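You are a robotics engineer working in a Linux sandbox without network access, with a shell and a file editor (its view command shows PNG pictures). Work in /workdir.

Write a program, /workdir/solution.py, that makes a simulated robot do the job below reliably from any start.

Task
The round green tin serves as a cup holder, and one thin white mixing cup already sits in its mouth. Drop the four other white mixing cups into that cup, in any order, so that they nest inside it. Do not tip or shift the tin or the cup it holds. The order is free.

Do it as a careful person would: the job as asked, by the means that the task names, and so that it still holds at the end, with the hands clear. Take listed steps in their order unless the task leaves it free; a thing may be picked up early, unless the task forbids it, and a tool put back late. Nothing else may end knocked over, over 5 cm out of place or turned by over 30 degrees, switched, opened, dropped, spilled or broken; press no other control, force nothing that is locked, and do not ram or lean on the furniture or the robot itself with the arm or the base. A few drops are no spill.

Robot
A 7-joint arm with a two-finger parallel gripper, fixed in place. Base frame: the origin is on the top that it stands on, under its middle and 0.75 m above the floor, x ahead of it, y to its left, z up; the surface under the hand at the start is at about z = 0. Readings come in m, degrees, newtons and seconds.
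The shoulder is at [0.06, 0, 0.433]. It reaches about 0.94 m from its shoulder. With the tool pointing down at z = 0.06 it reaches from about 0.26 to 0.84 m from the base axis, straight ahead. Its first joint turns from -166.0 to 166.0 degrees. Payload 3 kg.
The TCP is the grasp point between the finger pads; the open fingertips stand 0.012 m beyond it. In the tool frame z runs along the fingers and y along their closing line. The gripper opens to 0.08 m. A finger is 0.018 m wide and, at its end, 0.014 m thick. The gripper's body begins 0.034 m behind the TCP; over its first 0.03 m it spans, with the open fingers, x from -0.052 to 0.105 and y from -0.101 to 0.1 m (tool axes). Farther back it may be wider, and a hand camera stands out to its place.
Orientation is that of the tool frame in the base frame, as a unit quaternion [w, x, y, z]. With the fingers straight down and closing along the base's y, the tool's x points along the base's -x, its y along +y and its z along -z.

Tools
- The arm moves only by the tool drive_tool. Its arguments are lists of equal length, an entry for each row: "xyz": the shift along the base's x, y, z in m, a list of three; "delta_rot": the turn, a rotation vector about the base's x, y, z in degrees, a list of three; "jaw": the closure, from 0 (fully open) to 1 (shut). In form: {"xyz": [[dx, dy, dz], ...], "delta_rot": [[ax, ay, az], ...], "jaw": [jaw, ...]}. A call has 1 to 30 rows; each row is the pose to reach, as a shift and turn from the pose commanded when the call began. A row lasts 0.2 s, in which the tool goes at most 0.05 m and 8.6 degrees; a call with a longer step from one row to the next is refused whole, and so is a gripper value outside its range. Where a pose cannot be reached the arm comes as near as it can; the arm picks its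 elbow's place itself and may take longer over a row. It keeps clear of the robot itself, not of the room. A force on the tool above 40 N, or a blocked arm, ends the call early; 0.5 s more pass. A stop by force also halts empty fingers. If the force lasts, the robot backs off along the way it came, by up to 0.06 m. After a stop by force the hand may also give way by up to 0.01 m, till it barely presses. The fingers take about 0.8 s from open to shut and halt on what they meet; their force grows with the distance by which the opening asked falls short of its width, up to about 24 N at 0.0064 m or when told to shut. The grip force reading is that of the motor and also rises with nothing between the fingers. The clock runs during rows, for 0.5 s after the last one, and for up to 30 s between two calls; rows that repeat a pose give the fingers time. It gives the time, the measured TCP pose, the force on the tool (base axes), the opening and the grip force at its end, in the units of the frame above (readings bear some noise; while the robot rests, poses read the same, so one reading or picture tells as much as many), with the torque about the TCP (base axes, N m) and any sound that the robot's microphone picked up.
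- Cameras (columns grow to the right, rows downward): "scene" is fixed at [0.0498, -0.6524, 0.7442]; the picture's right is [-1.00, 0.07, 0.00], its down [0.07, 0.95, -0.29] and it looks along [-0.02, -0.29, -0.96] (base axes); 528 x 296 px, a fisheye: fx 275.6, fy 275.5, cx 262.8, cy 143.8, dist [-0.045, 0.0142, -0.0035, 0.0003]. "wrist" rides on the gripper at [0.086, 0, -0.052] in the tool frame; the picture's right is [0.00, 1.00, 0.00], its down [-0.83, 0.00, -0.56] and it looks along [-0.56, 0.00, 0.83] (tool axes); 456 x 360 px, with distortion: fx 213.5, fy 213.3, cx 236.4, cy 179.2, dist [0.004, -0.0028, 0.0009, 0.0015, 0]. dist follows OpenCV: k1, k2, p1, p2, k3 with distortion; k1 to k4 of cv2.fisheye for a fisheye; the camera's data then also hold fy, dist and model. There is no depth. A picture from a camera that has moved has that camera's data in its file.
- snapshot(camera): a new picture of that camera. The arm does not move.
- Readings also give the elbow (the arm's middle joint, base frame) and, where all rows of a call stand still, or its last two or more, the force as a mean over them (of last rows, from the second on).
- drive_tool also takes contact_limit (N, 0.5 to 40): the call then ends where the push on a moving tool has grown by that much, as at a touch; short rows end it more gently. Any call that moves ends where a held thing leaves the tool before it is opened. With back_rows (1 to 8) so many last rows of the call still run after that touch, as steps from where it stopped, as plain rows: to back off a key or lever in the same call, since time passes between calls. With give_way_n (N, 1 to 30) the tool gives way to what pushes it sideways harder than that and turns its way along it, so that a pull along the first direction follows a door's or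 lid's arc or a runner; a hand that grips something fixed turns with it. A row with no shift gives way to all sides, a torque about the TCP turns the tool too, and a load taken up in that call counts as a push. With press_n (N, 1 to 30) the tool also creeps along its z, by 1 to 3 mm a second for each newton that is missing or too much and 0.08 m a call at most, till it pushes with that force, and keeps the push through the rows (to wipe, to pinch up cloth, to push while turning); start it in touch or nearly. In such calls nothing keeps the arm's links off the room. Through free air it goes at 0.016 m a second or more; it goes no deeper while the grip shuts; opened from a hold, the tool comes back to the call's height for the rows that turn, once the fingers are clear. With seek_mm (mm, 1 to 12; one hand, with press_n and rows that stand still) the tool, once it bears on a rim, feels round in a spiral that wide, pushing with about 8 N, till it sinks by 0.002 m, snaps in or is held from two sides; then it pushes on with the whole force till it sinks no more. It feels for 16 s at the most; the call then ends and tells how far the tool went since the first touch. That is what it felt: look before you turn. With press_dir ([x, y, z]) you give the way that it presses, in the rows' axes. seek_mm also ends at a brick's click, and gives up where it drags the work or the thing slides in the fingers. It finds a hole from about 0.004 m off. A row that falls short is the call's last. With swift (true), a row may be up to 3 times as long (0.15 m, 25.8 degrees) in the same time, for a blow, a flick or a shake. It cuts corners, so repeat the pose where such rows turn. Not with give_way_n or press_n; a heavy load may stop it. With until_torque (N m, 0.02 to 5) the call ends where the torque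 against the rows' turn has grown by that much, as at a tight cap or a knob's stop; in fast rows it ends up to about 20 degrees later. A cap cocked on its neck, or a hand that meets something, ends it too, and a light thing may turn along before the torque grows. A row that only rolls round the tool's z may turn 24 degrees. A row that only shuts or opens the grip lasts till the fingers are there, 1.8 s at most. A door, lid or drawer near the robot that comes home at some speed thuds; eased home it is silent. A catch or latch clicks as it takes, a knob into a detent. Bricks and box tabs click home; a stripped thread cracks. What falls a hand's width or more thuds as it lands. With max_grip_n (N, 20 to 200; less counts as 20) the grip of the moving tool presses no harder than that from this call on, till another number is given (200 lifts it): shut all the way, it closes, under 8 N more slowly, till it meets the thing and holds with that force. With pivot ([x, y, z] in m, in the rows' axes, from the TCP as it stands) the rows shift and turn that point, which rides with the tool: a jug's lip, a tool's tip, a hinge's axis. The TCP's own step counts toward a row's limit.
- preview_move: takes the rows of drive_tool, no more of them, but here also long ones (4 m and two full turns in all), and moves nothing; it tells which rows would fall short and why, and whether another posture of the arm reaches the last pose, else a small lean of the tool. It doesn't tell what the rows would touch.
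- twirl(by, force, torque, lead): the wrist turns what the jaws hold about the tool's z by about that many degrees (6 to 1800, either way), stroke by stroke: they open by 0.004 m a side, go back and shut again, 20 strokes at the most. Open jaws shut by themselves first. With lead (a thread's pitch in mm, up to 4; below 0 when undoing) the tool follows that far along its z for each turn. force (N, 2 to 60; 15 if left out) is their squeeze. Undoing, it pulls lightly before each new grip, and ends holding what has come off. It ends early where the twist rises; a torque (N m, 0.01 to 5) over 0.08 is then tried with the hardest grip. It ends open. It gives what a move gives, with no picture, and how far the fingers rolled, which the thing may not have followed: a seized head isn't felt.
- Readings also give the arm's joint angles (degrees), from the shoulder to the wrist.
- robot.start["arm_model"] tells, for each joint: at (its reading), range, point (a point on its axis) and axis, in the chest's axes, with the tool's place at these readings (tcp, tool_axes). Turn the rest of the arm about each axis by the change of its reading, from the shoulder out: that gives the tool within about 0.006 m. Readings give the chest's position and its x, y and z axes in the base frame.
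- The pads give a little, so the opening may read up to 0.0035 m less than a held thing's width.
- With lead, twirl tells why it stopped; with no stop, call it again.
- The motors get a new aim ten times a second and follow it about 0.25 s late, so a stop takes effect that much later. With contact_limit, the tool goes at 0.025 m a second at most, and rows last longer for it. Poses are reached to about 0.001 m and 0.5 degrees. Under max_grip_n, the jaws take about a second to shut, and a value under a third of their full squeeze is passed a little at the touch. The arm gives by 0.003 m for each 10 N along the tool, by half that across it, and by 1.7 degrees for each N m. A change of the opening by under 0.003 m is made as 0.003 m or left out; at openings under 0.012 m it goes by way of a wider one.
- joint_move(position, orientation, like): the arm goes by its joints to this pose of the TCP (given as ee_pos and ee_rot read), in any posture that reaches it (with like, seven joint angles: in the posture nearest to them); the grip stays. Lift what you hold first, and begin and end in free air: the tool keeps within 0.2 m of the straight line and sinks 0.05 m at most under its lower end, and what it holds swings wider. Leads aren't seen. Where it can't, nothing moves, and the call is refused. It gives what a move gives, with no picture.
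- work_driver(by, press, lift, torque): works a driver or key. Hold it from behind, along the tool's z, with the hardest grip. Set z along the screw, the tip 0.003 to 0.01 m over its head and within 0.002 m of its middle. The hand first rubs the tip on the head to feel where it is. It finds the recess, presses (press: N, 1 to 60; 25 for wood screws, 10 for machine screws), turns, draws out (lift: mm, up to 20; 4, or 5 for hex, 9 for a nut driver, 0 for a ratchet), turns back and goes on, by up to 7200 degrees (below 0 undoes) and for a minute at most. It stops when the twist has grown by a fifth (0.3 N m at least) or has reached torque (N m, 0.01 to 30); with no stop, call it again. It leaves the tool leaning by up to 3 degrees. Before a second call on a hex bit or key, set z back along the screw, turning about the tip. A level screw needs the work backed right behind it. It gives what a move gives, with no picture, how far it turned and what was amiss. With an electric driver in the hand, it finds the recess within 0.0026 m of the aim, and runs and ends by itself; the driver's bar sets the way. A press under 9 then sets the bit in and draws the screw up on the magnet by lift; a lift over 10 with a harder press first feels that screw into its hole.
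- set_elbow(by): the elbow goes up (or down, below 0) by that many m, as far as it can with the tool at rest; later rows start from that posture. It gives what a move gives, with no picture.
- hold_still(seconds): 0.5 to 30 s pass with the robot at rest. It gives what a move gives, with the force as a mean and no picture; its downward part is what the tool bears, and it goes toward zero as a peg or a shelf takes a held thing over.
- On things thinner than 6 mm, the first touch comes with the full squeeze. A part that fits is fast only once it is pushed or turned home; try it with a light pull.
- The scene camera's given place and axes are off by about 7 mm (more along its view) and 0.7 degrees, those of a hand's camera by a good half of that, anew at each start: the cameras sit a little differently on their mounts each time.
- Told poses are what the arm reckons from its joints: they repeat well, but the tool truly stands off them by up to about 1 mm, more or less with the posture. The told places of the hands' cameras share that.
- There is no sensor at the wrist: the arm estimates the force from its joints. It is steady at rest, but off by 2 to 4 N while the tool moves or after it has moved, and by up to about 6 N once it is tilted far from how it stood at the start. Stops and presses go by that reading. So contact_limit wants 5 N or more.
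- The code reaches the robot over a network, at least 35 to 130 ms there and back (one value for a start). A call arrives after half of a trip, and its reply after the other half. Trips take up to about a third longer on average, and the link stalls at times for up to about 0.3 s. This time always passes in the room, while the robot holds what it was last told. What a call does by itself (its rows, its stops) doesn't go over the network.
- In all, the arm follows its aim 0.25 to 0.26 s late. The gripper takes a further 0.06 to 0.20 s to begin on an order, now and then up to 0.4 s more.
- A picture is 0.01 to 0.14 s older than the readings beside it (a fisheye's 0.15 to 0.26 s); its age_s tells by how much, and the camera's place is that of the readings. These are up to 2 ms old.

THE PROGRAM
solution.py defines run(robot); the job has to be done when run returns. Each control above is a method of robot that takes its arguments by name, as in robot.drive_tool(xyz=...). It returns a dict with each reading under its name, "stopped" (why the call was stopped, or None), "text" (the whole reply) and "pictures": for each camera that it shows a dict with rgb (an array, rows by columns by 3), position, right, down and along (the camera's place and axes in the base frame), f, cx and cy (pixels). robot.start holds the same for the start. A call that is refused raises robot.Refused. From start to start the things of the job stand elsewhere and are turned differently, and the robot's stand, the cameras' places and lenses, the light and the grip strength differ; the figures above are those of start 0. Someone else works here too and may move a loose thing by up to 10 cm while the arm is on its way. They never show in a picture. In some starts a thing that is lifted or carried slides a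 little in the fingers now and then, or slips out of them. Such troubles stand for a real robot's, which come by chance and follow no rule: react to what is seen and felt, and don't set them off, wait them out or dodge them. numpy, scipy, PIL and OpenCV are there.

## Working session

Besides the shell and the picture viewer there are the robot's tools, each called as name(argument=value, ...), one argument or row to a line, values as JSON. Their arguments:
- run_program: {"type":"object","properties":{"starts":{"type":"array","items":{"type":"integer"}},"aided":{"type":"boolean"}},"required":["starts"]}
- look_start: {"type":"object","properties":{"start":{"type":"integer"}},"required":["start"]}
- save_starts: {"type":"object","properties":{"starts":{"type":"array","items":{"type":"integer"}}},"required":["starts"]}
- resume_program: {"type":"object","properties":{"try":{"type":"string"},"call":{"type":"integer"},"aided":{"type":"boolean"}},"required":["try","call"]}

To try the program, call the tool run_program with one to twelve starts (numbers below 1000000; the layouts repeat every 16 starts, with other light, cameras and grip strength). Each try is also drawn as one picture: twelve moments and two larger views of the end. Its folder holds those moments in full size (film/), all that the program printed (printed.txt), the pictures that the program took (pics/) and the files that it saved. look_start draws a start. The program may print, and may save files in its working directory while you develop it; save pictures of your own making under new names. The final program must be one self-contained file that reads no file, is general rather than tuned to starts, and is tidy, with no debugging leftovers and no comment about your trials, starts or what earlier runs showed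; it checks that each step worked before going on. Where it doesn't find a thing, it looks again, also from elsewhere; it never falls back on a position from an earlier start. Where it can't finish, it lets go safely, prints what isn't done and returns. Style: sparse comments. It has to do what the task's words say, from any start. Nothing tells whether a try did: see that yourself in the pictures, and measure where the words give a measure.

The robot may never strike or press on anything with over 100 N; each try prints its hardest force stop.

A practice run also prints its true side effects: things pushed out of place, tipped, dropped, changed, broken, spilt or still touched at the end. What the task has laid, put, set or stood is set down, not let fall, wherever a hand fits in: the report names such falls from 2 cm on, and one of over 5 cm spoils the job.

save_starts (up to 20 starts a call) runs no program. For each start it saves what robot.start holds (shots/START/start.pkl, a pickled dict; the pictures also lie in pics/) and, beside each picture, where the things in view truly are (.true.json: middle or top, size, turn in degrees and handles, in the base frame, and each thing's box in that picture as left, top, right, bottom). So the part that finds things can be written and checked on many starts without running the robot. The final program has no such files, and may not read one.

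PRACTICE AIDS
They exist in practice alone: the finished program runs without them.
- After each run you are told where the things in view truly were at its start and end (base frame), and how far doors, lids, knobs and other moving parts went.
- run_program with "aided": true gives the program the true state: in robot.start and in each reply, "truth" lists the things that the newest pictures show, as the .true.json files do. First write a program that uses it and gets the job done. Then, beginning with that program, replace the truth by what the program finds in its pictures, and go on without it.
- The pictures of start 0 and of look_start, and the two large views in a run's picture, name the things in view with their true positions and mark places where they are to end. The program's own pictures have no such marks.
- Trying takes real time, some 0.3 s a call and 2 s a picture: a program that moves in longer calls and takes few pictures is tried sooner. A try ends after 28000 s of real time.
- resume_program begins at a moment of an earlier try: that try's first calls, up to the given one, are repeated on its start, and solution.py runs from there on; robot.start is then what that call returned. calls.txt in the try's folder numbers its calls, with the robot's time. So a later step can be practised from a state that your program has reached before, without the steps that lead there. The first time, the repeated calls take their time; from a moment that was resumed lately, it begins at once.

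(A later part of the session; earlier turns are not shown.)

run_program(
  starts=[212,213,214,215,216,217,218,219,220,221,222,223],
  aided=true,
)

```text
start 212: the program ran to its end; ended at 223 s after 132 calls; force stops 0; side effects: none; picture: runs/027_start212/film.png
truly, at the start (base frame, m): mixing cup middle [0.718, -0.041, 0.023], turned 115.0 degrees; cup top [0.45, 0.02, 0.1], turned 0.0 degrees; mixing cup middle [0.379, 0.117, 0.023], turned 87.0 degrees; mixing cup middle [0.594, 0.089, 0.023], turned -119.0 degrees; mixing cup middle [0.872, 0.015, 0.023], turned 104.0 degrees; mixing cup middle [0.45, 0.02, 0.117], turned 0.0 degrees; tea tin middle [0.45, 0.02, 0.06], turned 0.0 degrees
truly, at the end (base frame, m): mixing cup middle [0.45, 0.02, 0.138], turned 107.0 degrees; cup top [0.45, 0.02, 0.1], turned 0.0 degrees; mixing cup middle [0.45, 0.02, 0.123], turned -61.0 degrees; mixing cup middle [0.45, 0.02, 0.131], turned -113.0 degrees; mixing cup middle [0.451, 0.02, 0.144], turned 46.0 degrees; mixing cup middle [0.45, 0.02, 0.118], turned 0.0 degrees; tea tin middle [0.45, 0.02, 0.06], turned 0.0 degrees; small gear middle [0.36, 0.195, 0.008], turned 0.0 degrees; large gear middle [0.3, 0.2, 0.008], turned 0.0 degrees; circuit board jig middle [0.5, 0.215, 0.007], turned 0.0 degrees; sponge middle [0.2, 0.185, 0.016]; fume fan rotor middle [0.37, 0.329, 0.07], turned to -0.0 degrees (shut 0.0, open 360.0)
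truly, parts that move: fume fan rotor turns from 0 (shut) to 360 (open) degrees: -0 at the start, -0 to -0 on the way, -0 at the end; fume fan switch turns from -22 (shut) to 22 (open) degrees: -22 at the start, -22 to -22 on the way, -22 at the end; ultrasonic bath start button slides from 0 (shut) to 2 (open) mm: -0 at the start, -0 to -0 on the way, -0 at the end; tweezers leg turns from 0 (shut) to 6 (open) degrees: -0 at the start, -0 to -0 on the way, -0 at the end; servo tester dial turns from 0 (shut) to 140 (open) degrees: 0 at the start, 0 to 0 on the way, 0 at the end; servo tester switch turns from -22 (shut) to 22 (open) degrees: -22 at the start, -22 to -22 on the way, -22 at the end; charger mode switch turns from -22 (shut) to 22 (open) degrees: -22 at the start, -22 to -22 on the way, -22 at the end; charger start button slides from 0 (shut) to 2 (open) mm: -0 at the start, -0 to -0 on the way, -0 at the end
RETRY 87.2
Done: all four cups are nested in the tin's cup.

start 213: the program ran to its end; ended at 199 s after 120 calls; force stops 0; side effects: none; picture: runs/027_start213/film.png
truly, at the start (base frame, m): mixing cup middle [0.785, -0.054, 0.023], turned -180.0 degrees; cup top [0.45, 0.02, 0.1], turned 0.0 degrees; mixing cup middle [0.345, 0.11, 0.023], turned 176.0 degrees; mixing cup middle [0.556, 0.097, 0.023], turned 158.0 degrees; mixing cup middle [0.798, 0.083, 0.023], turned 92.0 degrees; mixing cup middle [0.45, 0.02, 0.117], turned 0.0 degrees; tea tin middle [0.45, 0.02, 0.06], turned 0.0 degrees
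truly, at the end (base frame, m): mixing cup middle [0.45, 0.02, 0.137], turned 138.0 degrees; cup top [0.45, 0.02, 0.1], turned 0.0 degrees; mixing cup middle [0.45, 0.02, 0.132], turned 20.0 degrees; mixing cup middle [0.45, 0.02, 0.126], turned 107.0 degrees; mixing cup middle [0.45, 0.02, 0.142], turned 109.0 degrees; mixing cup middle [0.45, 0.02, 0.118], turned 0.0 degrees; tea tin middle [0.45, 0.02, 0.06], turned 0.0 degrees; fume fan switch middle [0.372, 0.325, 0.143], turned to -22.0 degrees (shut -22.0, open 22.0); small gear middle [0.36, 0.195, 0.008], turned 0.0 degrees; large gear middle [0.3, 0.2, 0.008], turned 0.0 degrees; circuit board jig middle [0.5, 0.215, 0.007], turned 0.0 degrees; sponge middle [0.2, 0.185, 0.016]; fume fan rotor middle [0.37, 0.329, 0.07], turned to -0.0 degrees (shut 0.0, open 360.0)
truly, parts that move: fume fan switch turns from -22 (shut) to 22 (open) degrees: -22 at the start, -22 to -22 on the way, -22 at the end; fume fan rotor turns from 0 (shut) to 360 (open) degrees: -0 at the start, -0 to -0 on the way, -0 at the end; ultrasonic bath start button slides from 0 (shut) to 2 (open) mm: -0 at the start, -0 to -0 on the way, -0 at the end; tweezers leg turns from 0 (shut) to 6 (open) degrees: -0 at the start, -0 to -0 on the way, -0 at the end; charger mode switch turns from -22 (shut) to 22 (open) degrees: -22 at the start, -22 to -22 on the way, -22 at the end; servo tester dial turns from 0 (shut) to 140 (open) degrees: 0 at the start, 0 to 0 on the way, 0 at the end; charger start button slides from 0 (shut) to 2 (open) mm: -0 at the start, -0 to -0 on the way, -0 at the end; servo tester switch turns from -22 (shut) to 22 (open) degrees: -22 at the start, -22 to -22 on the way, -22 at the end
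Done: all four cups are nested in the tin's cup.

start 214: the program ran to its end; ended at 226 s after 132 calls; force stops 0; side effects: none; picture: runs/027_start214/film.png
truly, at the start (base frame, m): mixing cup middle [0.605, -0.043, 0.023], turned 10.0 degrees; cup top [0.45, 0.02, 0.1], turned 0.0 degrees; mixing cup middle [0.213, -0.036, 0.023], turned 172.0 degrees; mixing cup middle [0.57, 0.095, 0.023], turned 53.0 degrees; mixing cup middle [0.873, -0.018, 0.023], turned -81.0 degrees; mixing cup middle [0.45, 0.02, 0.117], turned 0.0 degrees; tea tin middle [0.45, 0.02, 0.06], turned 0.0 degrees; fume fan switch middle [0.372, 0.325, 0.143], turned to -22.0 degrees (shut -22.0, open 22.0); circuit board jig middle [0.5, 0.215, 0.007], turned 0.0 degrees; fume fan rotor middle [0.37, 0.329, 0.07], turned to -0.0 degrees (shut 0.0, open 360.0)
truly, at the end (base frame, m): mixing cup middle [0.45, 0.02, 0.131], turned -10.0 degrees; cup top [0.45, 0.02, 0.101], turned 0.0 degrees; mixing cup middle [0.45, 0.02, 0.14], turned 156.0 degrees; mixing cup middle [0.45, 0.02, 0.124], turned -30.0 degrees; mixing cup middle [0.45, 0.02, 0.148], turned -131.0 degrees; mixing cup middle [0.45, 0.02, 0.118], turned 0.0 degrees; tea tin middle [0.45, 0.02, 0.06], turned 0.0 degrees; small gear middle [0.36, 0.195, 0.008], turned 0.0 degrees; large gear middle [0.3, 0.2, 0.008], turned 0.0 degrees; circuit board jig middle [0.5, 0.215, 0.007], turned 0.0 degrees; sponge middle [0.2, 0.185, 0.016]; fume fan rotor middle [0.37, 0.329, 0.07], turned to -0.0 degrees (shut 0.0, open 360.0)
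truly, parts that move: fume fan switch turns from -22 (shut) to 22 (open) degrees: -22 at the start, -22 to -22 on the way, -22 at the end; fume fan rotor turns from 0 (shut) to 360 (open) degrees: -0 at the start, -0 to -0 on the way, -0 at the end; ultrasonic bath start button slides from 0 (shut) to 2 (open) mm: -0 at the start, -0 to -0 on the way, -0 at the end; tweezers leg turns from 0 (shut) to 6 (open) degrees: -0 at the start, -0 to -0 on the way, -0 at the end; charger mode switch turns from -22 (shut) to 22 (open) degrees: -22 at the start, -22 to -22 on the way, -22 at the end; charger current dial turns from 0 (shut) to 100 (open) degrees: 0 at the start, 0 to 0 on the way, 0 at the end; charger start button slides from 0 (shut) to 2 (open) mm: -0 at the start, -0 to -0 on the way, -0 at the end; servo tester dial turns from 0 (shut) to 140 (open) degrees: 0 at the start, 0 to 0 on the way, 0 at the end
RETRY 42.6
Done: all four cups are nested in the tin's cup.

start 215: the program ran to its end; ended at 195 s after 116 calls; force stops 0; side effects: none; picture: runs/027_start215/film.png
truly, at the start (base frame, m): mixing cup middle [0.306, 0.029, 0.023], turned 1.0 degrees; cup top [0.45, -0.02, 0.1], turned 180.0 degrees; mixing cup middle [0.813, -0.009, 0.023], turned 53.0 degrees; mixing cup middle [0.348, -0.086, 0.023], turned -177.0 degrees; mixing cup middle [0.192, -0.112, 0.023], turned -172.0 degrees; mixing cup middle [0.45, -0.02, 0.117], turned 180.0 degrees; tea tin middle [0.45, -0.02, 0.06], turned 180.0 degrees; fume fan switch middle [0.528, -0.325, 0.143], turned to -22.0 degrees (shut -22.0, open 22.0)
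truly, at the end (base frame, m): mixing cup middle [0.45, -0.02, 0.129], turned -30.0 degrees; cup top [0.45, -0.02, 0.1], turned 180.0 degrees; mixing cup middle [0.45, -0.02, 0.142], turned 11.0 degrees; mixing cup middle [0.45, -0.02, 0.123], turned 150.0 degrees; mixing cup middle [0.45, -0.021, 0.134], turned 152.0 degrees; mixing cup middle [0.45, -0.02, 0.118], turned 180.0 degrees; tea tin middle [0.45, -0.02, 0.06], turned 180.0 degrees; fume fan switch middle [0.528, -0.325, 0.143], turned to -22.0 degrees (shut -22.0, open 22.0); circuit board jig middle [0.4, -0.215, 0.007], turned 180.0 degrees; small gear middle [0.54, -0.195, 0.008], turned 180.0 degrees; soldering iron middle [0.285, -0.266, 0.033], turned -180.0 degrees; fume fan rotor middle [0.529, -0.329, 0.07], turned to -0.0 degrees (shut 0.0, open 360.0); solder reel middle [0.417, -0.31, 0.013], turned 180.0 degrees; large gear middle [0.6, -0.2, 0.008], turned 180.0 degrees; fume fan middle [0.53, -0.33, 0.065], turned -160.0 degrees; soldering iron rest middle [0.285, -0.285, 0.021], turned 0.0 degrees
truly, parts that move: fume fan switch turns from -22 (shut) to 22 (open) degrees: -22 at the start, -22 to -22 on the way, -22 at the end; fume fan rotor turns from 0 (shut) to 360 (open) degrees: -0 at the start, -0 to -0 on the way, -0 at the end; ultrasonic bath start button slides from 0 (shut) to 2 (open) mm: -0 at the start, -0 to -0 on the way, -0 at the end; tweezers leg turns from 0 (shut) to 6 (open) degrees: -0 at the start, -0 to -0 on the way, -0 at the end; soldering heat dial turns from 0 (shut) to 140 (open) degrees: 0 at the start, 0 to 0 on the way, 0 at the end; top tool chest drawer slides from 0 (shut) to 375 (open) mm: 0 at the start, 0 to 0 on the way, 0 at the end; kitchen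 scale tare button slides from 0 (shut) to 2 (open) mm: -0 at the start, -0 to -0 on the way, -0 at the end
Done: all four cups are nested in the tin's cup.

start 216: the program ran to its end; ended at 199 s after 118 calls; force stops 0; side effects: none; picture: runs/027_start216/film.png
truly, at the start (base frame, m): mixing cup middle [0.745, 0.01, 0.023], turned -44.0 degrees; cup top [0.45, 0.02, 0.1], turned 0.0 degrees; mixing cup middle [0.446, 0.132, 0.023], turned 0.0 degrees; mixing cup middle [0.599, 0.005, 0.023], turned -53.0 degrees; mixing cup middle [0.906, -0.036, 0.023], turned -6.0 degrees; mixing cup middle [0.45, 0.02, 0.117], turned 0.0 degrees; fume fan switch middle [0.372, 0.325, 0.143], turned to -22.0 degrees (shut -22.0, open 22.0); tea tin middle [0.45, 0.02, 0.06], turned 0.0 degrees; fume fan rotor middle [0.37, 0.329, 0.07], turned to -0.0 degrees (shut 0.0, open 360.0); small gear middle [0.36, 0.195, 0.008], turned 0.0 degrees; fume fan middle [0.37, 0.33, 0.065], turned 20.0 degrees; circuit board jig middle [0.5, 0.215, 0.007], turned 0.0 degrees; large gear middle [0.3, 0.2, 0.008], turned 0.0 degrees; solder reel middle [0.483, 0.31, 0.013], turned 0.0 degrees; soldering iron middle [0.615, 0.266, 0.033], turned 0.0 degrees; soldering heat dial middle [0.502, 0.434, 0.075], turned to 0.0 degrees (shut 0.0, open 140.0)
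truly, at the end (base frame, m): mixing cup middle [0.45, 0.02, 0.14], turned -71.0 degrees; cup top [0.45, 0.02, 0.1], turned 0.0 degrees; mixing cup middle [0.45, 0.02, 0.126], turned -77.0 degrees; mixing cup middle [0.45, 0.02, 0.134], turned -66.0 degrees; mixing cup middle [0.451, 0.02, 0.145], turned -42.0 degrees; mixing cup middle [0.45, 0.02, 0.118], turned 0.0 degrees; tea tin middle [0.45, 0.02, 0.06], turned 0.0 degrees; small gear middle [0.36, 0.195, 0.008], turned 0.0 degrees; large gear middle [0.3, 0.2, 0.008], turned 0.0 degrees; circuit board jig middle [0.5, 0.215, 0.007], turned 0.0 degrees; sponge middle [0.2, 0.185, 0.016]; fume fan rotor middle [0.37, 0.329, 0.07], turned to -0.0 degrees (shut 0.0, open 360.0)
truly, parts that move: fume fan switch turns from -22 (shut) to 22 (open) degrees: -22 at the start, -22 to -22 on the way, -22 at the end; fume fan rotor turns from 0 (shut) to 360 (open) degrees: -0 at the start, -0 to -0 on the way, -0 at the end; soldering heat dial turns from 0 (shut) to 140 (open) degrees: 0 at the start, 0 to 0 on the way, 0 at the end; ultrasonic bath start button slides from 0 (shut) to 2 (open) mm: -0 at the start, -0 to -0 on the way, -0 at the end; tweezers leg turns from 0 (shut) to 6 (open) degrees: -0 at the start, -0 to -0 on the way, -0 at the end; charger start button slides from 0 (shut) to 2 (open) mm: -0 at the start, -0 to -0 on the way, -0 at the end; servo tester dial turns from 0 (shut) to 140 (open) degrees: 0 at the start, 0 to 0 on the way, 0 at the end; charger mode switch turns from -22 (shut) to 22 (open) degrees: -22 at the start, -22 to -22 on the way, -22 at the end
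Done: all four cups are nested in the tin's cup.

start 217: the program ran to its end; ended at 251 s after 144 calls; force stops 0; side effects: none; picture: runs/027_start217/film.png
truly, at the start (base frame, m): mixing cup middle [0.588, -0.039, 0.023], turned 103.0 degrees; cup top [0.45, 0.02, 0.1], turned 0.0 degrees; mixing cup middle [0.341, 0.0, 0.023], turned -124.0 degrees; mixing cup middle [0.496, 0.12, 0.023], turned -12.0 degrees; mixing cup middle [0.764, 0.083, 0.023], turned 102.0 degrees; fume fan switch middle [0.372, 0.325, 0.143], turned to -22.0 degrees (shut -22.0, open 22.0); fume fan rotor middle [0.37, 0.329, 0.07], turned to -0.0 degrees (shut 0.0, open 360.0); fume fan middle [0.37, 0.33, 0.065], turned 20.0 degrees; mixing cup middle [0.45, 0.02, 0.117], turned 0.0 degrees; soldering heat dial middle [0.502, 0.434, 0.075], turned to 0.0 degrees (shut 0.0, open 140.0); solder reel middle [0.483, 0.31, 0.013], turned 0.0 degrees; soldering station switch middle [0.548, 0.427, 0.077], turned to -22.0 degrees (shut -22.0, open 22.0); small gear middle [0.36, 0.195, 0.008], turned 0.0 degrees; circuit board jig middle [0.5, 0.215, 0.007], turned 0.0 degrees; ultrasonic bath lid middle [0.14, 0.33, 0.146], turned 0.0 degrees; large gear middle [0.3, 0.2, 0.008], turned 0.0 degrees
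truly, at the end (base frame, m): mixing cup middle [0.45, 0.02, 0.14], turned 94.0 degrees; cup top [0.45, 0.02, 0.101], turned 0.0 degrees; mixing cup middle [0.45, 0.02, 0.124], turned -150.0 degrees; mixing cup middle [0.45, 0.02, 0.132], turned -101.0 degrees; mixing cup middle [0.45, 0.02, 0.148], turned 46.0 degrees; mixing cup middle [0.45, 0.02, 0.118], turned 0.0 degrees; tea tin middle [0.45, 0.02, 0.06], turned 0.0 degrees; small gear middle [0.36, 0.195, 0.008], turned 0.0 degrees; large gear middle [0.3, 0.2, 0.008], turned 0.0 degrees; circuit board jig middle [0.5, 0.215, 0.007], turned 0.0 degrees; sponge middle [0.2, 0.185, 0.016]; fume fan rotor middle [0.37, 0.329, 0.07], turned to -0.0 degrees (shut 0.0, open 360.0)
truly, parts that move: fume fan switch turns from -22 (shut) to 22 (open) degrees: -22 at the start, -22 to -22 on the way, -22 at the end; fume fan rotor turns from 0 (shut) to 360 (open) degrees: -0 at the start, -0 to -0 on the way, -0 at the end; soldering heat dial turns from 0 (shut) to 140 (open) degrees: 0 at the start, 0 to 0 on the way, 0 at the end; soldering station switch turns from -22 (shut) to 22 (open) degrees: -22 at the start, -22 to -22 on the way, -22 at the end; ultrasonic bath start button slides from 0 (shut) to 2 (open) mm: -0 at the start, -0 to -0 on the way, -0 at the end; tweezers leg turns from 0 (shut) to 6 (open) degrees: -0 at the start, -0 to -0 on the way, -0 at the end; charger mode switch turns from -22 (shut) to 22 (open) degrees: -22 at the start, -22 to -22 on the way, -22 at the end; charger start button slides from 0 (shut) to 2 (open) mm: -0 at the start, -0 to -0 on the way, -0 at the end
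SLID 0.71 [0.001 0.001 0.011] pick
SLID 0.36 [ 0.002 -0.001 -0.003] sight
RETRY 188.2
Done: all four cups are nested in the tin's cup.

start 218: the program ran to its end; ended at 220 s after 131 calls; force stops 0; side effects: none; picture: runs/027_start218/film.png
truly, at the start (base frame, m): mixing cup middle [0.777, 0.066, 0.023], turned -116.0 degrees; cup top [0.45, 0.02, 0.1], turned 0.0 degrees; mixing cup middle [0.218, 0.077, 0.023], turned -101.0 degrees; mixing cup middle [0.584, 0.087, 0.023], turned -140.0 degrees; mixing cup middle [0.92, 0.12, 0.023], turned 42.0 degrees; mixing cup middle [0.45, 0.02, 0.117], turned 0.0 degrees; tea tin middle [0.45, 0.02, 0.06], turned 0.0 degrees
truly, at the end (base frame, m): mixing cup middle [0.45, 0.02, 0.14], turned -145.0 degrees; cup top [0.45, 0.02, 0.1], turned 0.0 degrees; mixing cup middle [0.45, 0.02, 0.131], turned 138.0 degrees; mixing cup middle [0.45, 0.02, 0.126], turned -161.0 degrees; mixing cup middle [0.45, 0.019, 0.145], turned 94.0 degrees; mixing cup middle [0.45, 0.02, 0.118], turned 0.0 degrees; tea tin middle [0.45, 0.02, 0.06], turned 0.0 degrees; small gear middle [0.36, 0.195, 0.008], turned 0.0 degrees; large gear middle [0.3, 0.2, 0.008], turned 0.0 degrees; circuit board jig middle [0.5, 0.215, 0.007], turned 0.0 degrees; sponge middle [0.2, 0.185, 0.016]; fume fan rotor middle [0.37, 0.329, 0.07], turned to -0.0 degrees (shut 0.0, open 360.0)
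truly, parts that move: fume fan rotor turns from 0 (shut) to 360 (open) degrees: -0 at the start, -0 to -0 on the way, -0 at the end; fume fan switch turns from -22 (shut) to 22 (open) degrees: -22 at the start, -22 to -22 on the way, -22 at the end; ultrasonic bath start button slides from 0 (shut) to 2 (open) mm: -0 at the start, -0 to -0 on the way, -0 at the end; tweezers leg turns from 0 (shut) to 6 (open) degrees: -0 at the start, -0 to -0 on the way, -0 at the end; servo tester dial turns from 0 (shut) to 140 (open) degrees: 0 at the start, 0 to 0 on the way, 0 at the end; servo tester switch turns from -22 (shut) to 22 (open) degrees: -22 at the start, -22 to -22 on the way, -22 at the end; charger mode switch turns from -22 (shut) to 22 (open) degrees: -22 at the start, -22 to -22 on the way, -22 at the end; charger start button slides from 0 (shut) to 2 (open) mm: -0 at the start, -0 to -0 on the way, -0 at the end
RETRY 41.5
Done: all four cups are nested in the tin's cup.

start 219: the program ran to its end; ended at 190 s after 116 calls; force stops 0; side effects: none; picture: runs/027_start219/film.png
truly, at the start (base frame, m): mixing cup middle [0.562, -0.057, 0.023], turned 125.0 degrees; cup top [0.45, 0.02, 0.1], turned 0.0 degrees; mixing cup middle [0.234, 0.031, 0.023], turned -82.0 degrees; mixing cup middle [0.587, 0.078, 0.023], turned 12.0 degrees; mixing cup middle [0.745, 0.109, 0.023], turned -32.0 degrees; mixing cup middle [0.45, 0.02, 0.117], turned 0.0 degrees; tea tin middle [0.45, 0.02, 0.06], turned 0.0 degrees
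truly, at the end (base frame, m): mixing cup middle [0.45, 0.02, 0.123], turned 118.0 degrees; cup top [0.45, 0.02, 0.1], turned 0.0 degrees; mixing cup middle [0.45, 0.02, 0.134], turned -126.0 degrees; mixing cup middle [0.45, 0.02, 0.129], turned -35.0 degrees; mixing cup middle [0.45, 0.02, 0.14], turned -36.0 degrees; mixing cup middle [0.45, 0.02, 0.118], turned 0.0 degrees; tea tin middle [0.45, 0.02, 0.06], turned 0.0 degrees; small gear middle [0.36, 0.195, 0.008], turned 0.0 degrees; large gear middle [0.3, 0.2, 0.008], turned 0.0 degrees; circuit board jig middle [0.5, 0.215, 0.007], turned 0.0 degrees; sponge middle [0.2, 0.185, 0.016]; fume fan rotor middle [0.37, 0.329, 0.07], turned to -0.0 degrees (shut 0.0, open 360.0)
truly, parts that move: fume fan rotor turns from 0 (shut) to 360 (open) degrees: -0 at the start, -0 to -0 on the way, -0 at the end; fume fan switch turns from -22 (shut) to 22 (open) degrees: -22 at the start, -22 to -22 on the way, -22 at the end; ultrasonic bath start button slides from 0 (shut) to 2 (open) mm: -0 at the start, -0 to -0 on the way, -0 at the end; tweezers leg turns from 0 (shut) to 6 (open) degrees: -0 at the start, -0 to -0 on the way, -0 at the end; servo tester dial turns from 0 (shut) to 140 (open) degrees: 0 at the start, 0 to 0 on the way, 0 at the end; servo tester switch turns from -22 (shut) to 22 (open) degrees: -22 at the start, -22 to -22 on the way, -22 at the end; charger mode switch turns from -22 (shut) to 22 (open) degrees: -22 at the start, -22 to -22 on the way, -22 at the end; charger start button slides from 0 (shut) to 2 (open) mm: -0 at the start, -0 to -0 on the way, -0 at the end
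Done: all four cups are nested in the tin's cup.

start 220: the program ran to its end; ended at 195 s after 116 calls; force stops 0; side effects: none; picture: runs/027_start220/film.png
truly, at the start (base frame, m): mixing cup middle [0.583, -0.053, 0.023], turned 73.0 degrees; cup top [0.45, 0.02, 0.1], turned 0.0 degrees; mixing cup middle [0.322, -0.069, 0.023], turned -178.0 degrees; mixing cup middle [0.584, 0.112, 0.023], turned 74.0 degrees; mixing cup middle [0.776, 0.098, 0.023], turned 180.0 degrees; mixing cup middle [0.45, 0.02, 0.117], turned 0.0 degrees; tea tin middle [0.45, 0.02, 0.06], turned 0.0 degrees
truly, at the end (base frame, m): mixing cup middle [0.45, 0.02, 0.134], turned 60.0 degrees; cup top [0.45, 0.02, 0.1], turned 0.0 degrees; mixing cup middle [0.45, 0.02, 0.126], turned 139.0 degrees; mixing cup middle [0.45, 0.02, 0.139], turned 33.0 degrees; mixing cup middle [0.45, 0.02, 0.147], turned 172.0 degrees; mixing cup middle [0.45, 0.02, 0.118], turned 0.0 degrees; tea tin middle [0.45, 0.02, 0.06], turned 0.0 degrees; small gear middle [0.36, 0.195, 0.008], turned 0.0 degrees; large gear middle [0.3, 0.2, 0.008], turned 0.0 degrees; circuit board jig middle [0.5, 0.215, 0.007], turned 0.0 degrees; sponge middle [0.2, 0.185, 0.016]; fume fan rotor middle [0.37, 0.329, 0.07], turned to -0.0 degrees (shut 0.0, open 360.0)
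truly, parts that move: fume fan rotor turns from 0 (shut) to 360 (open) degrees: -0 at the start, -0 to -0 on the way, -0 at the end; ultrasonic bath start button slides from 0 (shut) to 2 (open) mm: -0 at the start, -0 to -0 on the way, -0 at the end; fume fan switch turns from -22 (shut) to 22 (open) degrees: -22 at the start, -22 to -22 on the way, -22 at the end; tweezers leg turns from 0 (shut) to 6 (open) degrees: -0 at the start, -0 to -0 on the way, -0 at the end; servo tester dial turns from 0 (shut) to 140 (open) degrees: 0 at the start, 0 to 0 on the way, 0 at the end; servo tester switch turns from -22 (shut) to 22 (open) degrees: -22 at the start, -22 to -22 on the way, -22 at the end; charger mode switch turns from -22 (shut) to 22 (open) degrees: -22 at the start, -22 to -22 on the way, -22 at the end; charger start button slides from 0 (shut) to 2 (open) mm: -0 at the start, -0 to -0 on the way, -0 at the end
Done: all four cups are nested in the tin's cup.

start 221: the program ran to its end; ended at 206 s after 120 calls; force stops 0; side effects: none; picture: runs/027_start221/film.png
truly, at the start (base frame, m): mixing cup middle [0.328, -0.419, 0.023], turned -161.0 degrees; cup top [0.297, -0.269, 0.1], turned -45.0 degrees; mixing cup middle [0.112, -0.201, 0.023], turned 148.0 degrees; mixing cup middle [0.457, -0.377, 0.023], turned -150.0 degrees; mixing cup middle [0.695, -0.532, 0.023], turned 1.0 degrees; fume fan switch middle [0.457, 0.003, 0.143], turned to -22.0 degrees (shut -22.0, open 22.0); soldering heat dial middle [0.627, -0.012, 0.075], turned to 0.0 degrees (shut 0.0, open 140.0); spray can middle [0.728, 0.064, 0.661], turned -45.0 degrees; soldering station switch middle [0.654, -0.05, 0.077], turned to -22.0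 degrees (shut -22.0, open 22.0); fume fan rotor middle [0.459, 0.006, 0.07], turned to -0.0 degrees (shut 0.0, open 360.0); fume fan middle [0.46, 0.007, 0.065], turned -25.0 degrees; spray can middle [0.785, 0.007, 0.661], turned -25.0 degrees; top left parts cabinet drawer middle [0.786, 0.192, 0.233], slid to 0.0 (shut 0.0, open 0.125); shock absorber middle [0.765, 0.199, 0.213], turned 45.0 degrees; parts bin middle [0.587, 0.262, 0.635], turned -45.0 degrees; soldering station middle [0.655, -0.009, 0.032], turned -45.0 degrees
truly, at the end (base frame, m): mixing cup middle [0.297, -0.268, 0.123], turned -165.0 degrees; cup top [0.297, -0.269, 0.1], turned -45.0 degrees; mixing cup middle [0.297, -0.268, 0.129], turned 140.0 degrees; mixing cup middle [0.297, -0.268, 0.135], turned -166.0 degrees; mixing cup middle [0.297, -0.268, 0.141], turned -78.0 degrees; mixing cup middle [0.297, -0.269, 0.118], turned -45.0 degrees; tea tin middle [0.297, -0.269, 0.06], turned -45.0 degrees; small gear middle [0.357, -0.081, 0.008], turned -45.0 degrees; circuit board jig middle [0.47, -0.166, 0.007], turned -45.0 degrees; large gear middle [0.318, -0.035, 0.008], turned -45.0 degrees
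truly, parts that move: fume fan switch turns from -22 (shut) to 22 (open) degrees: -22 at the start, -22 to -22 on the way, -22 at the end; soldering heat dial turns from 0 (shut) to 140 (open) degrees: 0 at the start, 0 to 0 on the way, 0 at the end; soldering station switch turns from -22 (shut) to 22 (open) degrees: -22 at the start, -22 to -22 on the way, -22 at the end; fume fan rotor turns from 0 (shut) to 360 (open) degrees: -0 at the start, -0 to -0 on the way, -0 at the end; top left parts cabinet drawer slides from 0 (shut) to 125 (open) mm: 0 at the start, 0 to 0 on the way, 0 at the end; ultrasonic bath start button slides from 0 (shut) to 2 (open) mm: -0 at the start, -0 to -0 on the way, -0 at the end; charger mode switch turns from -22 (shut) to 22 (open) degrees: -22 at the start, -22 to -22 on the way, -22 at the end; tweezers leg turns from 0 (shut) to 6 (open) degrees: -0 at the start, -0 to -0 on the way, -0 at the end
Done: all four cups are nested in the tin's cup.

start 222: the program ran to its end; ended at 201 s after 116 calls; force stops 0; side effects: none; picture: runs/027_start222/film.png
truly, at the start (base frame, m): mixing cup middle [0.07, -0.681, 0.023], turned 118.0 degrees; cup top [0.02, -0.45, 0.1], turned -90.0 degrees; mixing cup middle [0.082, -0.201, 0.023], turned 71.0 degrees; mixing cup middle [0.068, -0.558, 0.023], turned -15.0 degrees; mixing cup middle [0.112, -0.863, 0.023], turned -70.0 degrees; mixing cup middle [0.02, -0.45, 0.117], turned -90.0 degrees; tea tin middle [0.02, -0.45, 0.06], turned -90.0 degrees; small gear middle [0.195, -0.36, 0.008], turned -90.0 degrees; fume fan switch middle [0.325, -0.372, 0.143], turned to -22.0 degrees (shut -22.0, open 22.0); circuit board jig middle [0.215, -0.5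, 0.007], turned -90.0 degrees; large gear middle [0.2, -0.3, 0.008], turned -90.0 degrees
truly, at the end (base frame, m): mixing cup middle [0.02, -0.45, 0.131], turned 98.0 degrees; cup top [0.02, -0.45, 0.1], turned -90.0 degrees; mixing cup middle [0.02, -0.45, 0.136], turned -21.0 degrees; mixing cup middle [0.02, -0.45, 0.123], turned -60.0 degrees; mixing cup middle [0.02, -0.45, 0.141], turned -141.0 degrees; mixing cup middle [0.02, -0.45, 0.118], turned -90.0 degrees; tea tin middle [0.02, -0.45, 0.06], turned -90.0 degrees; small gear middle [0.195, -0.36, 0.008], turned -90.0 degrees; large gear middle [0.2, -0.3, 0.008], turned -90.0 degrees; sponge middle [0.185, -0.2, 0.016]; ultrasonic bath start button middle [0.257, -0.202, 0.047], slid to -0.0 (shut 0.0, open 0.002); fume fan rotor middle [0.329, -0.371, 0.07], turned to -0.0 degrees (shut 0.0, open 360.0); ultrasonic bath lid middle [0.33, -0.14, 0.146], turned -90.0 degrees; circuit board jig middle [0.215, -0.5, 0.007], turned -90.0 degrees
truly, parts that move: fume fan switch turns from -22 (shut) to 22 (open) degrees: -22 at the start, -22 to -22 on the way, -22 at the end; ultrasonic bath start button slides from 0 (shut) to 2 (open) mm: -0 at the start, -0 to -0 on the way, -0 at the end; fume fan rotor turns from 0 (shut) to 360 (open) degrees: -0 at the start, -0 to -0 on the way, -0 at the end; tweezers leg turns from 0 (shut) to 6 (open) degrees: -0 at the start, -0 to -0 on the way, -0 at the end; charger mode switch turns from -22 (shut) to 22 (open) degrees: -22 at the start, -22 to -22 on the way, -22 at the end; charger start button slides from 0 (shut) to 2 (open) mm: -0 at the start, -0 to -0 on the way, -0 at the end; servo tester dial turns from 0 (shut) to 140 (open) degrees: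 0 at the start, 0 to 0 on the way, 0 at the end; charger current dial turns from 0 (shut) to 100 (open) degrees: 0 at the start, 0 to 0 on the way, 0 at the end
Done: all four cups are nested in the tin's cup.

start 223: the program ran to its end; ended at 194 s after 117 calls; force stops 0; side effects: none; picture: runs/027_start223/film.png
truly, at the start (base frame, m): mixing cup middle [0.48, 0.4, 0.023], turned 9.0 degrees; cup top [0.304, 0.332, 0.1], turned 45.0 degrees; mixing cup middle [0.236, 0.206, 0.023], turned 155.0 degrees; mixing cup middle [0.383, 0.489, 0.023], turned -73.0 degrees; mixing cup middle [0.596, 0.694, 0.023], turned -131.0 degrees; mixing cup middle [0.304, 0.332, 0.117], turned 45.0 degrees; tea tin middle [0.304, 0.332, 0.06], turned 45.0 degrees
truly, at the end (base frame, m): mixing cup middle [0.305, 0.333, 0.137], turned 4.0 degrees; cup top [0.304, 0.332, 0.1], turned 45.0 degrees; mixing cup middle [0.304, 0.332, 0.126], turned 122.0 degrees; mixing cup middle [0.304, 0.333, 0.132], turned -119.0 degrees; mixing cup middle [0.305, 0.332, 0.142], turned 121.0 degrees; mixing cup middle [0.304, 0.332, 0.118], turned 45.0 degrees; tea tin middle [0.304, 0.332, 0.06], turned 45.0 degrees; fume fan switch middle [0.033, 0.493, 0.143], turned to -22.0 degrees (shut -22.0, open 22.0); small gear middle [0.117, 0.392, 0.008], turned 45.0 degrees; large gear middle [0.071, 0.354, 0.008], turned 45.0 degrees; sponge middle [0.011, 0.272, 0.016]; circuit board jig middle [0.202, 0.506, 0.007], turned 45.0 degrees
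truly, parts that move: fume fan switch turns from -22 (shut) to 22 (open) degrees: -22 at the start, -22 to -22 on the way, -22 at the end; fume fan rotor turns from 0 (shut) to 360 (open) degrees: -0 at the start, -0 to -0 on the way, -0 at the end; ultrasonic bath start button slides from 0 (shut) to 2 (open) mm: -0 at the start, -0 to -0 on the way, -0 at the end; tweezers leg turns from 0 (shut) to 6 (open) degrees: -0 at the start, -0 to -0 on the way, -0 at the end; servo tester dial turns from 0 (shut) to 140 (open) degrees: 0 at the start, 0 to 0 on the way, 0 at the end; servo tester switch turns from -22 (shut) to 22 (open) degrees: -22 at the start, -22 to -22 on the way, -22 at the end; charger mode switch turns from -22 (shut) to 22 (open) degrees: -22 at the start, -22 to -22 on the way, -22 at the end; charger start button slides from 0 (shut) to 2 (open) mm: -0 at the start, -0 to -0 on the way, -0 at the end
Done: all four cups are nested in the tin's cup.
```

```bash
cd /workdir && awk '/^pinch/{n++} n==4' runs/027_start217/log.txt | cut -c1-250 | sed -n '8,24p'; grep -h "SOUND\|unwind" runs/027*/log.txt | cut -c1-220; python - <<'E'
import re,glob,numpy as np
# slide along the tool's z at the check right after the lift, and later
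first=[];later=[]
for f in sorted(glob.glob('runs/02[57]*/log.txt')+glob.glob('runs/019*/log.txt')):
    tag=None;arg=None
    for l in open(f):
        if l.startswith('pinch'): arg=re.search(r'\((.*?)\)',l)[1]
        if l.startswith('PIC'): tag=l.split()[2]
        m=re.match(r'held ([\d.]+) \[array\(\[(.*?)\]\), array\(\[(.*?)\]',l)
        if m and float(m[1])>0.4:
            rim=np.array(eval(m[2]));ax=np.array(eval(m[3]))
            tips=np.array([[0.009,0,0.012],[-0.009,0,0.012]]); d=((rim-tips)@ax)
            (first if tag=='pick' else later).append((round(d.max()*1000,1),round(d.min()*1000,1),arg,f[5:-8]))
for L in first,later:
    d=np.array([x[0] for x in L]); print(len(L),np.percentile(d,[0,1,5,25,50,75,95,100])); print(sorted(L)[:8])
E
```

```text
confirm 0.888 [0.7633 0.0805 0.0446] []
drive [0.73   0.1148 0.0777] [ 35. -12.  -8.] err [0.  0.9 0.2] 0.1 F [-0.4, 3.6, -0.1] w 0.0335  [ 26  54 -16  98   1  23 -28] 167.3
drive [0.7351 0.1088 0.049 ] [ 36. -12.  -9.] err [-0.2  0.3  0.6] 0.2 F [-0.9, 0.7, 1.2] w 0.0335  [ 25  58 -15  94   1  22 -28] 169.3
drive [0.7351 0.1089 0.0493] [ 36. -12.  -8.] err [-0.2  0.4  0.9] 0.1 F [-0.9, 0.4, 1.9] w 0.0018  [ 25  58 -15  94   1  22 -28] 170.5
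drive [0.7348 0.109  0.0605] [ 36. -12.  -9.] err [-0.5  0.5  0.1] 0.2 F [-0.8, -1.1, -0.2] w 0.0 stopped in row 3: the held thing left the tool; the commanded pose is now the measured one [ 25  57 -16  95   1  22 -28] 172.1
PIC 30 pick [([0.45, 0.02, 0.14], 1), ([0.45, 0.02, 0.124], 0), ([0.764, 0.081, 0.023], 0)]
held 0.7135 [array([ 0.0008, -0.0372,  0.0237]), array([-0.0245, -0.3143, -0.949 ])]
drive [0.7368 0.1098 0.2445] [ 36. -12.  -9.] err [-0.2  0.1 -0.5] 0.2 F [-0.3, 0.1, 0.5] w 0.0  [ 28  35 -18 102  -3  36 -30] 175.2
drive [0.447  0.0616 0.2545] [ -6. -18.   1.] err [ 0.  -0.  -0.5] 0.3 F [-1.3, 0.2, 1.4] w 0.0  [ 48  -6 -36 154 -36  39  40] 178.8
PIC 31 sight [([0.45, 0.02, 0.14], 1), ([0.45, 0.02, 0.124], 0), ([0.45, 0.02, 0.131], 0), ([0.764, 0.081, 0.023], 0), ([0.45, 0.02, 0.118], 0)]
held 0.3618 [array([ 0.0025, -0.0379,  0.0207]), array([-0.4446, -0.2497, -0.8602])]
drive [0.4471 0.0617 0.2545] [ -6. -18.   1.] err [ 0.1  0.1 -0.5] 0.3 F [-1.3, 0.3, 1.3] w 0.0  [ 48  -6 -36 154 -36  39  40] 182.1
drive [0.4394 0.0166 0.2517] [10. -0. -0.] err [-0.3 -0.3 -0.6] 0.1 F [-2.0, 0.5, -0.3] w 0.08  [ 51 -13 -53 159 -20  30   4] 183.8
PIC 32 measure_top [([0.45, 0.02, 0.14], 1), ([0.45, 0.02, 0.124], 0), ([0.45, 0.02, 0.131], 0), ([0.764, 0.081, 0.023], 0), ([0.45, 0.02, 0.118], 0)]
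drive [ 0.4633 -0.0153  0.2937] [115.   0.  -0.] err [ 0.2  0.1 -0.1] 0.3 F [-3.0, -0.2, 0.8] w 0.08  [ 63 -28 -70 152 -38  45 -87] 188.2
PIC 33 measure_top [([0.45, 0.02, 0.14], 1), ([0.45, 0.02, 0.124], 0), ([0.45, 0.02, 0.131], 0), ([0.764, 0.081, 0.023], 0), ([0.45, 0.02, 0.118], 0)]
measure (0.6277942217993175, array([0.4492, 0.0176, 0.1635]), array([ 0.0046, -0.0009,  1.    ]))
unwind [-1.1, -21.3, -1.2, 149.2, -0.5, 52.2, -114.6] None
unwind [-1.1, -21.4, -1.1, 149.2, -0.6, 52.2, -114.7] None
128 [0.8   4.843 6.135 6.9   7.35  8.2   8.965 9.5  ]
[(np.float64(0.8), np.float64(0.3), '135, 1, 0, 0', '027_start217'), (np.float64(4.6), np.float64(3.8), '330, -1, 0, 0', '019_start38'), (np.float64(5.5), np.float64(5.3), '135, 1, 0, 0', '025_start202'), (np.float64(5.8), np.float64(4.6), '225, -1, 0, 0', '019_start174'), (np.float64(6.0), np.float64(-1.5), '315, -1, 20, 0', '019_start38'), (np.float64(6.0), np.float64(5.8), '270, -1, 0, 14', '025_start206'), (np.float64(6.1), np.float64(5.9), '150, 1, 0, 0', '019_start38'), (np.float64(6.2), np.float64(5.4), '225, -1, 0, 0', '025_start206')]
250 [ 2.8    3.345  5.235  7.5    8.1    8.7   10.01  11.4  ]
[(np.float64(2.8), np.float64(2.6), '0, -1, 0, 0', '027_start217'), (np.float64(3.0), np.float64(-4.5), '300, -1, 20, 0', '027_start214'), (np.float64(3.1), np.float64(-4.1), '45, 1, 20, 0', '019_start128'), (np.float64(3.6), np.float64(-3.6), '45, 1, 20, 0', '019_start128'), (np.float64(3.8), np.float64(3.3), '285, -1, 0, 0', '027_start214'), (np.float64(3.8), np.float64(3.3), '300, -1, 0, 0', '027_start218'), (np.float64(4.4), np.float64(-3.0), '285, -1, 20, 0', '027_start215'), (np.float64(4.5), np.float64(3.4), '45, 1, 0, 0', '019_start128')]
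```

```bash
cd /workdir && for r in 019_start176 019_start38 023_start32; do echo == $r; grep -n -B7 -A3 -E "^held 0\.[0-3]" runs/$r/log.txt | cut -c1-230 | head -24; done
```

```text
== 019_start176
104-drive [ 0.0072 -0.2317  0.0625] [45. -3. 24.] err [-0.2  0.4 -0.2] 0.1 F [0.8, 1.6, -2.3] w 0.0002  [-106   27    1  161  -16   17  -31] 132.8
105-PIC 23 pick [([0.02, -0.45, 0.123], 0), ([0.042, -0.211, 0.035], 1), ([0.02, -0.45, 0.129], 0), ([0.086, -0.798, 0.023], 0), ([0.02, -0.45, 0.118], 0)]
106-held 0.6783 [array([-0.003 ,  0.0389,  0.0161]), array([ 0.341 ,  0.2266, -0.9124])]
107-drive [-0.0077 -0.2616  0.2449] [47. -4. 24.] err [ 0.1  0.2 -0.1] 0.1 F [0.4, 1.7, -1.9] w 0.0002  [-110  -13    8  163   -2   54  -44] 135.6
108-drive [-0.0139 -0.3165  0.2488] [35.  0. 23.] err [  7.7 129.5  -6.2] 26.5 F [-1.4, 0.8, -0.7] w 0.0 stopped in row 4: the held thing left the tool; the commanded pose is now the measured one [-110   -6    7  153    1   55  -3
109-drive [-0.014  -0.3164  0.2487] [35.  0. 23.] err [-0.1  0.1 -0.1] 0.0 F [-1.4, 0.5, -0.3] w 0.0  [-110   -6    7  153    1   55  -36] 137.9
110-PIC 24 place [([0.02, -0.45, 0.123], 0), ([0.012, -0.271, 0.023], 0), ([0.02, -0.45, 0.129], 0), ([0.086, -0.798, 0.023], 0), ([0.02, -0.45, 0.118], 0)]
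111:held 0.2333 [array([0.0038, 0.0405, 0.0185]), array([ 0.0979,  0.1349, -0.986 ])]
112-drive [ 0.0192 -0.4392  0.2418] [10.  0.  0.] err [0.  0.2 0.7] 0.3 F [-0.4, -0.8, -2.6] w 0.0799  [-105    2    9  149    0   29  -10] 142.3
113-PIC 25 measure_top [([0.02, -0.45, 0.123], 0), ([0.012, -0.271, 0.023], 0), ([0.02, -0.45, 0.129], 0), ([0.086, -0.798, 0.023], 0), ([0.02, -0.45, 0.118], 0)]
114-drive [-0.0161 -0.4579  0.2826] [114.   0.   0.] err [-0.1  0.2 -0. ] 0.3 F [0.6, -0.5, -1.9] w 0.0799  [-104    0    4  144    0   37 -115] 146.7
== 019_start38
121-drive [ 0.2404 -0.0639  0.0517] [ 67. -12.  21.] err [-0.3 -0.2  1. ] 0.1 F [-1.3, 2.1, 2.5] w 0.0006  [ -6  30 -13 166 -38   8 -28] 160.6
122-drive [ 0.2405 -0.0637  0.0632] [ 67. -12.  21.] err [-0.2 -0.   0.5] 0.2 F [0.0, 1.2, 2.7] w 0.0006  [ -7  27 -12 167 -37  10 -28] 161.7
123-PIC 28 pick [([0.45, 0.02, 0.129], 0), ([0.208, -0.036, 0.037], 4), ([0.45, 0.02, 0.123], 0), ([0.873, -0.018, 0.023], 0), ([0.45, 0.02, 0.118], 0)]
124-held 0.5846 [array([-0.0028,  0.0422,  0.0176]), array([ 0.4157,  0.1981, -0.8877])]
125-drive [ 0.3025 -0.0617  0.2454] [ 62. -10.  22.] err [-0.1  0.6  0.4] 0.2 F [-0.3, 1.4, 1.0] w 0.0006  [-12 -17   2 167  -9  54 -50] 167.1
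126-drive [ 0.4555 -0.0234  0.2558] [ 6.  9. 26.] err [-0.   0.1  0.8] 0.1 F [-0.7, 1.3, 2.6] w 0.0006  [-10   6   4 138   8  63 -14] 169.5
127-PIC 29 sight [([0.45, 0.02, 0.129], 0), ([0.449, 0.017, 0.228], 3), ([0.45, 0.02, 0.123], 0), ([0.873, -0.018, 0.023], 0), ([0.45, 0.02, 0.118], 0)]
128:held 0.0 [None, None]
129-drive [ 0.4554 -0.0235  0.2558] [ 7.  9. 26.] err [-0.1  0.   0.8] 0.1 F [-0.8, 1.2, 2.6] w 0.0006  [-10   6   4 138   8  63 -14] 171.0
130-drive [0.4408 0.0195 0.2421] [10.  0. -0.] err [-0.4  0.4  1. ] 0.4 F [0.1, 0.6, 0.2] w 0.0794  [ -6  -6   9 160   2  26 -12] 172.8
131-PIC 30 measure_top [([0.45, 0.02, 0.129], 0), ([0.45, 0.02, 0.134], 0), ([0.45, 0.02, 0.123], 0), ([0.873, -0.018, 0.023], 0), ([0.45, 0.02, 0.118], 0)]
== 023_start32
169-drive [ 0.1154 -0.7712  0.0487] [ 41. -11. -10.] err [-0.1  0.   0.3] 0.1 F [1.0, 0.7, 0.0] w 0.0013  [-83  72  -2  64 -15  36 -27] 223.7
170-drive [ 0.1152 -0.7712  0.0609] [ 41. -11. -10.] err [-0.3  0.   0.5] 0.1 F [0.0, -0.2, -3.2] w 0.0013  [-84  70  -1  65 -17  37 -26] 224.9
171-PIC 36 pick [([0.02, -0.45, 0.126], 0), ([0.02, -0.45, 0.139], 0), ([0.02, -0.45, 0.131], 0), ([0.085, -0.799, 0.035], 0)]
172-held 0.8086 [array([-0.0001, -0.0379,  0.0147]), array([-0.0009, -0.2584, -0.966 ])]
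173-drive [ 0.115  -0.7489  0.1995] [ 41. -11.  -9.] err [  0.2  -6.5 -45.5] 0.2 F [1.2, -2.1, -2.2] w 0.0 stopped in row 7: the held thing left the tool; the commanded pose is now the measured one [-84  48  -1  84 -16  40 -27] 22
174-drive [ 0.0608 -0.4547  0.2553] [ -5. -15.   1.] err [-0.3 -0.1  0.3] 0.3 F [1.0, -1.4, -2.3] w 0.0  [-69   4 -18 144 -23  37  27] 231.0
175-PIC 37 sight [([0.02, -0.45, 0.126], 0), ([0.02, -0.45, 0.139], 0), ([0.02, -0.45, 0.131], 0), ([0.103, -0.779, 0.023], 0), ([0.02, -0.45, 0.118], 0)]
176:held 0.2066 [array([ 0.0015, -0.0377,  0.0109]), array([-0.2243, -0.2418, -0.9441])]
177-drive [ 0.0609 -0.4548  0.2552] [ -5. -15.   1.] err [-0.2 -0.2  0.2] 0.3 F [1.0, -1.4, -2.3] w 0.0  [-69   4 -18 144 -23  37  27] 235.9
178-drive [ 0.0199 -0.4422  0.2517] [10. -0. -0.] err [-0.2 -0.1 -0.3] 0.3 F [1.6, -1.2, -0.8] w 0.0798  [-75   1 -20 148   1  30 -11] 237.3
179-PIC 38 measure_top [([0.02, -0.45, 0.126], 0), ([0.02, -0.45, 0.139], 0), ([0.02, -0.45, 0.131], 0), ([0.103, -0.779, 0.023], 0), ([0.02, -0.45, 0.118], 0)]
```

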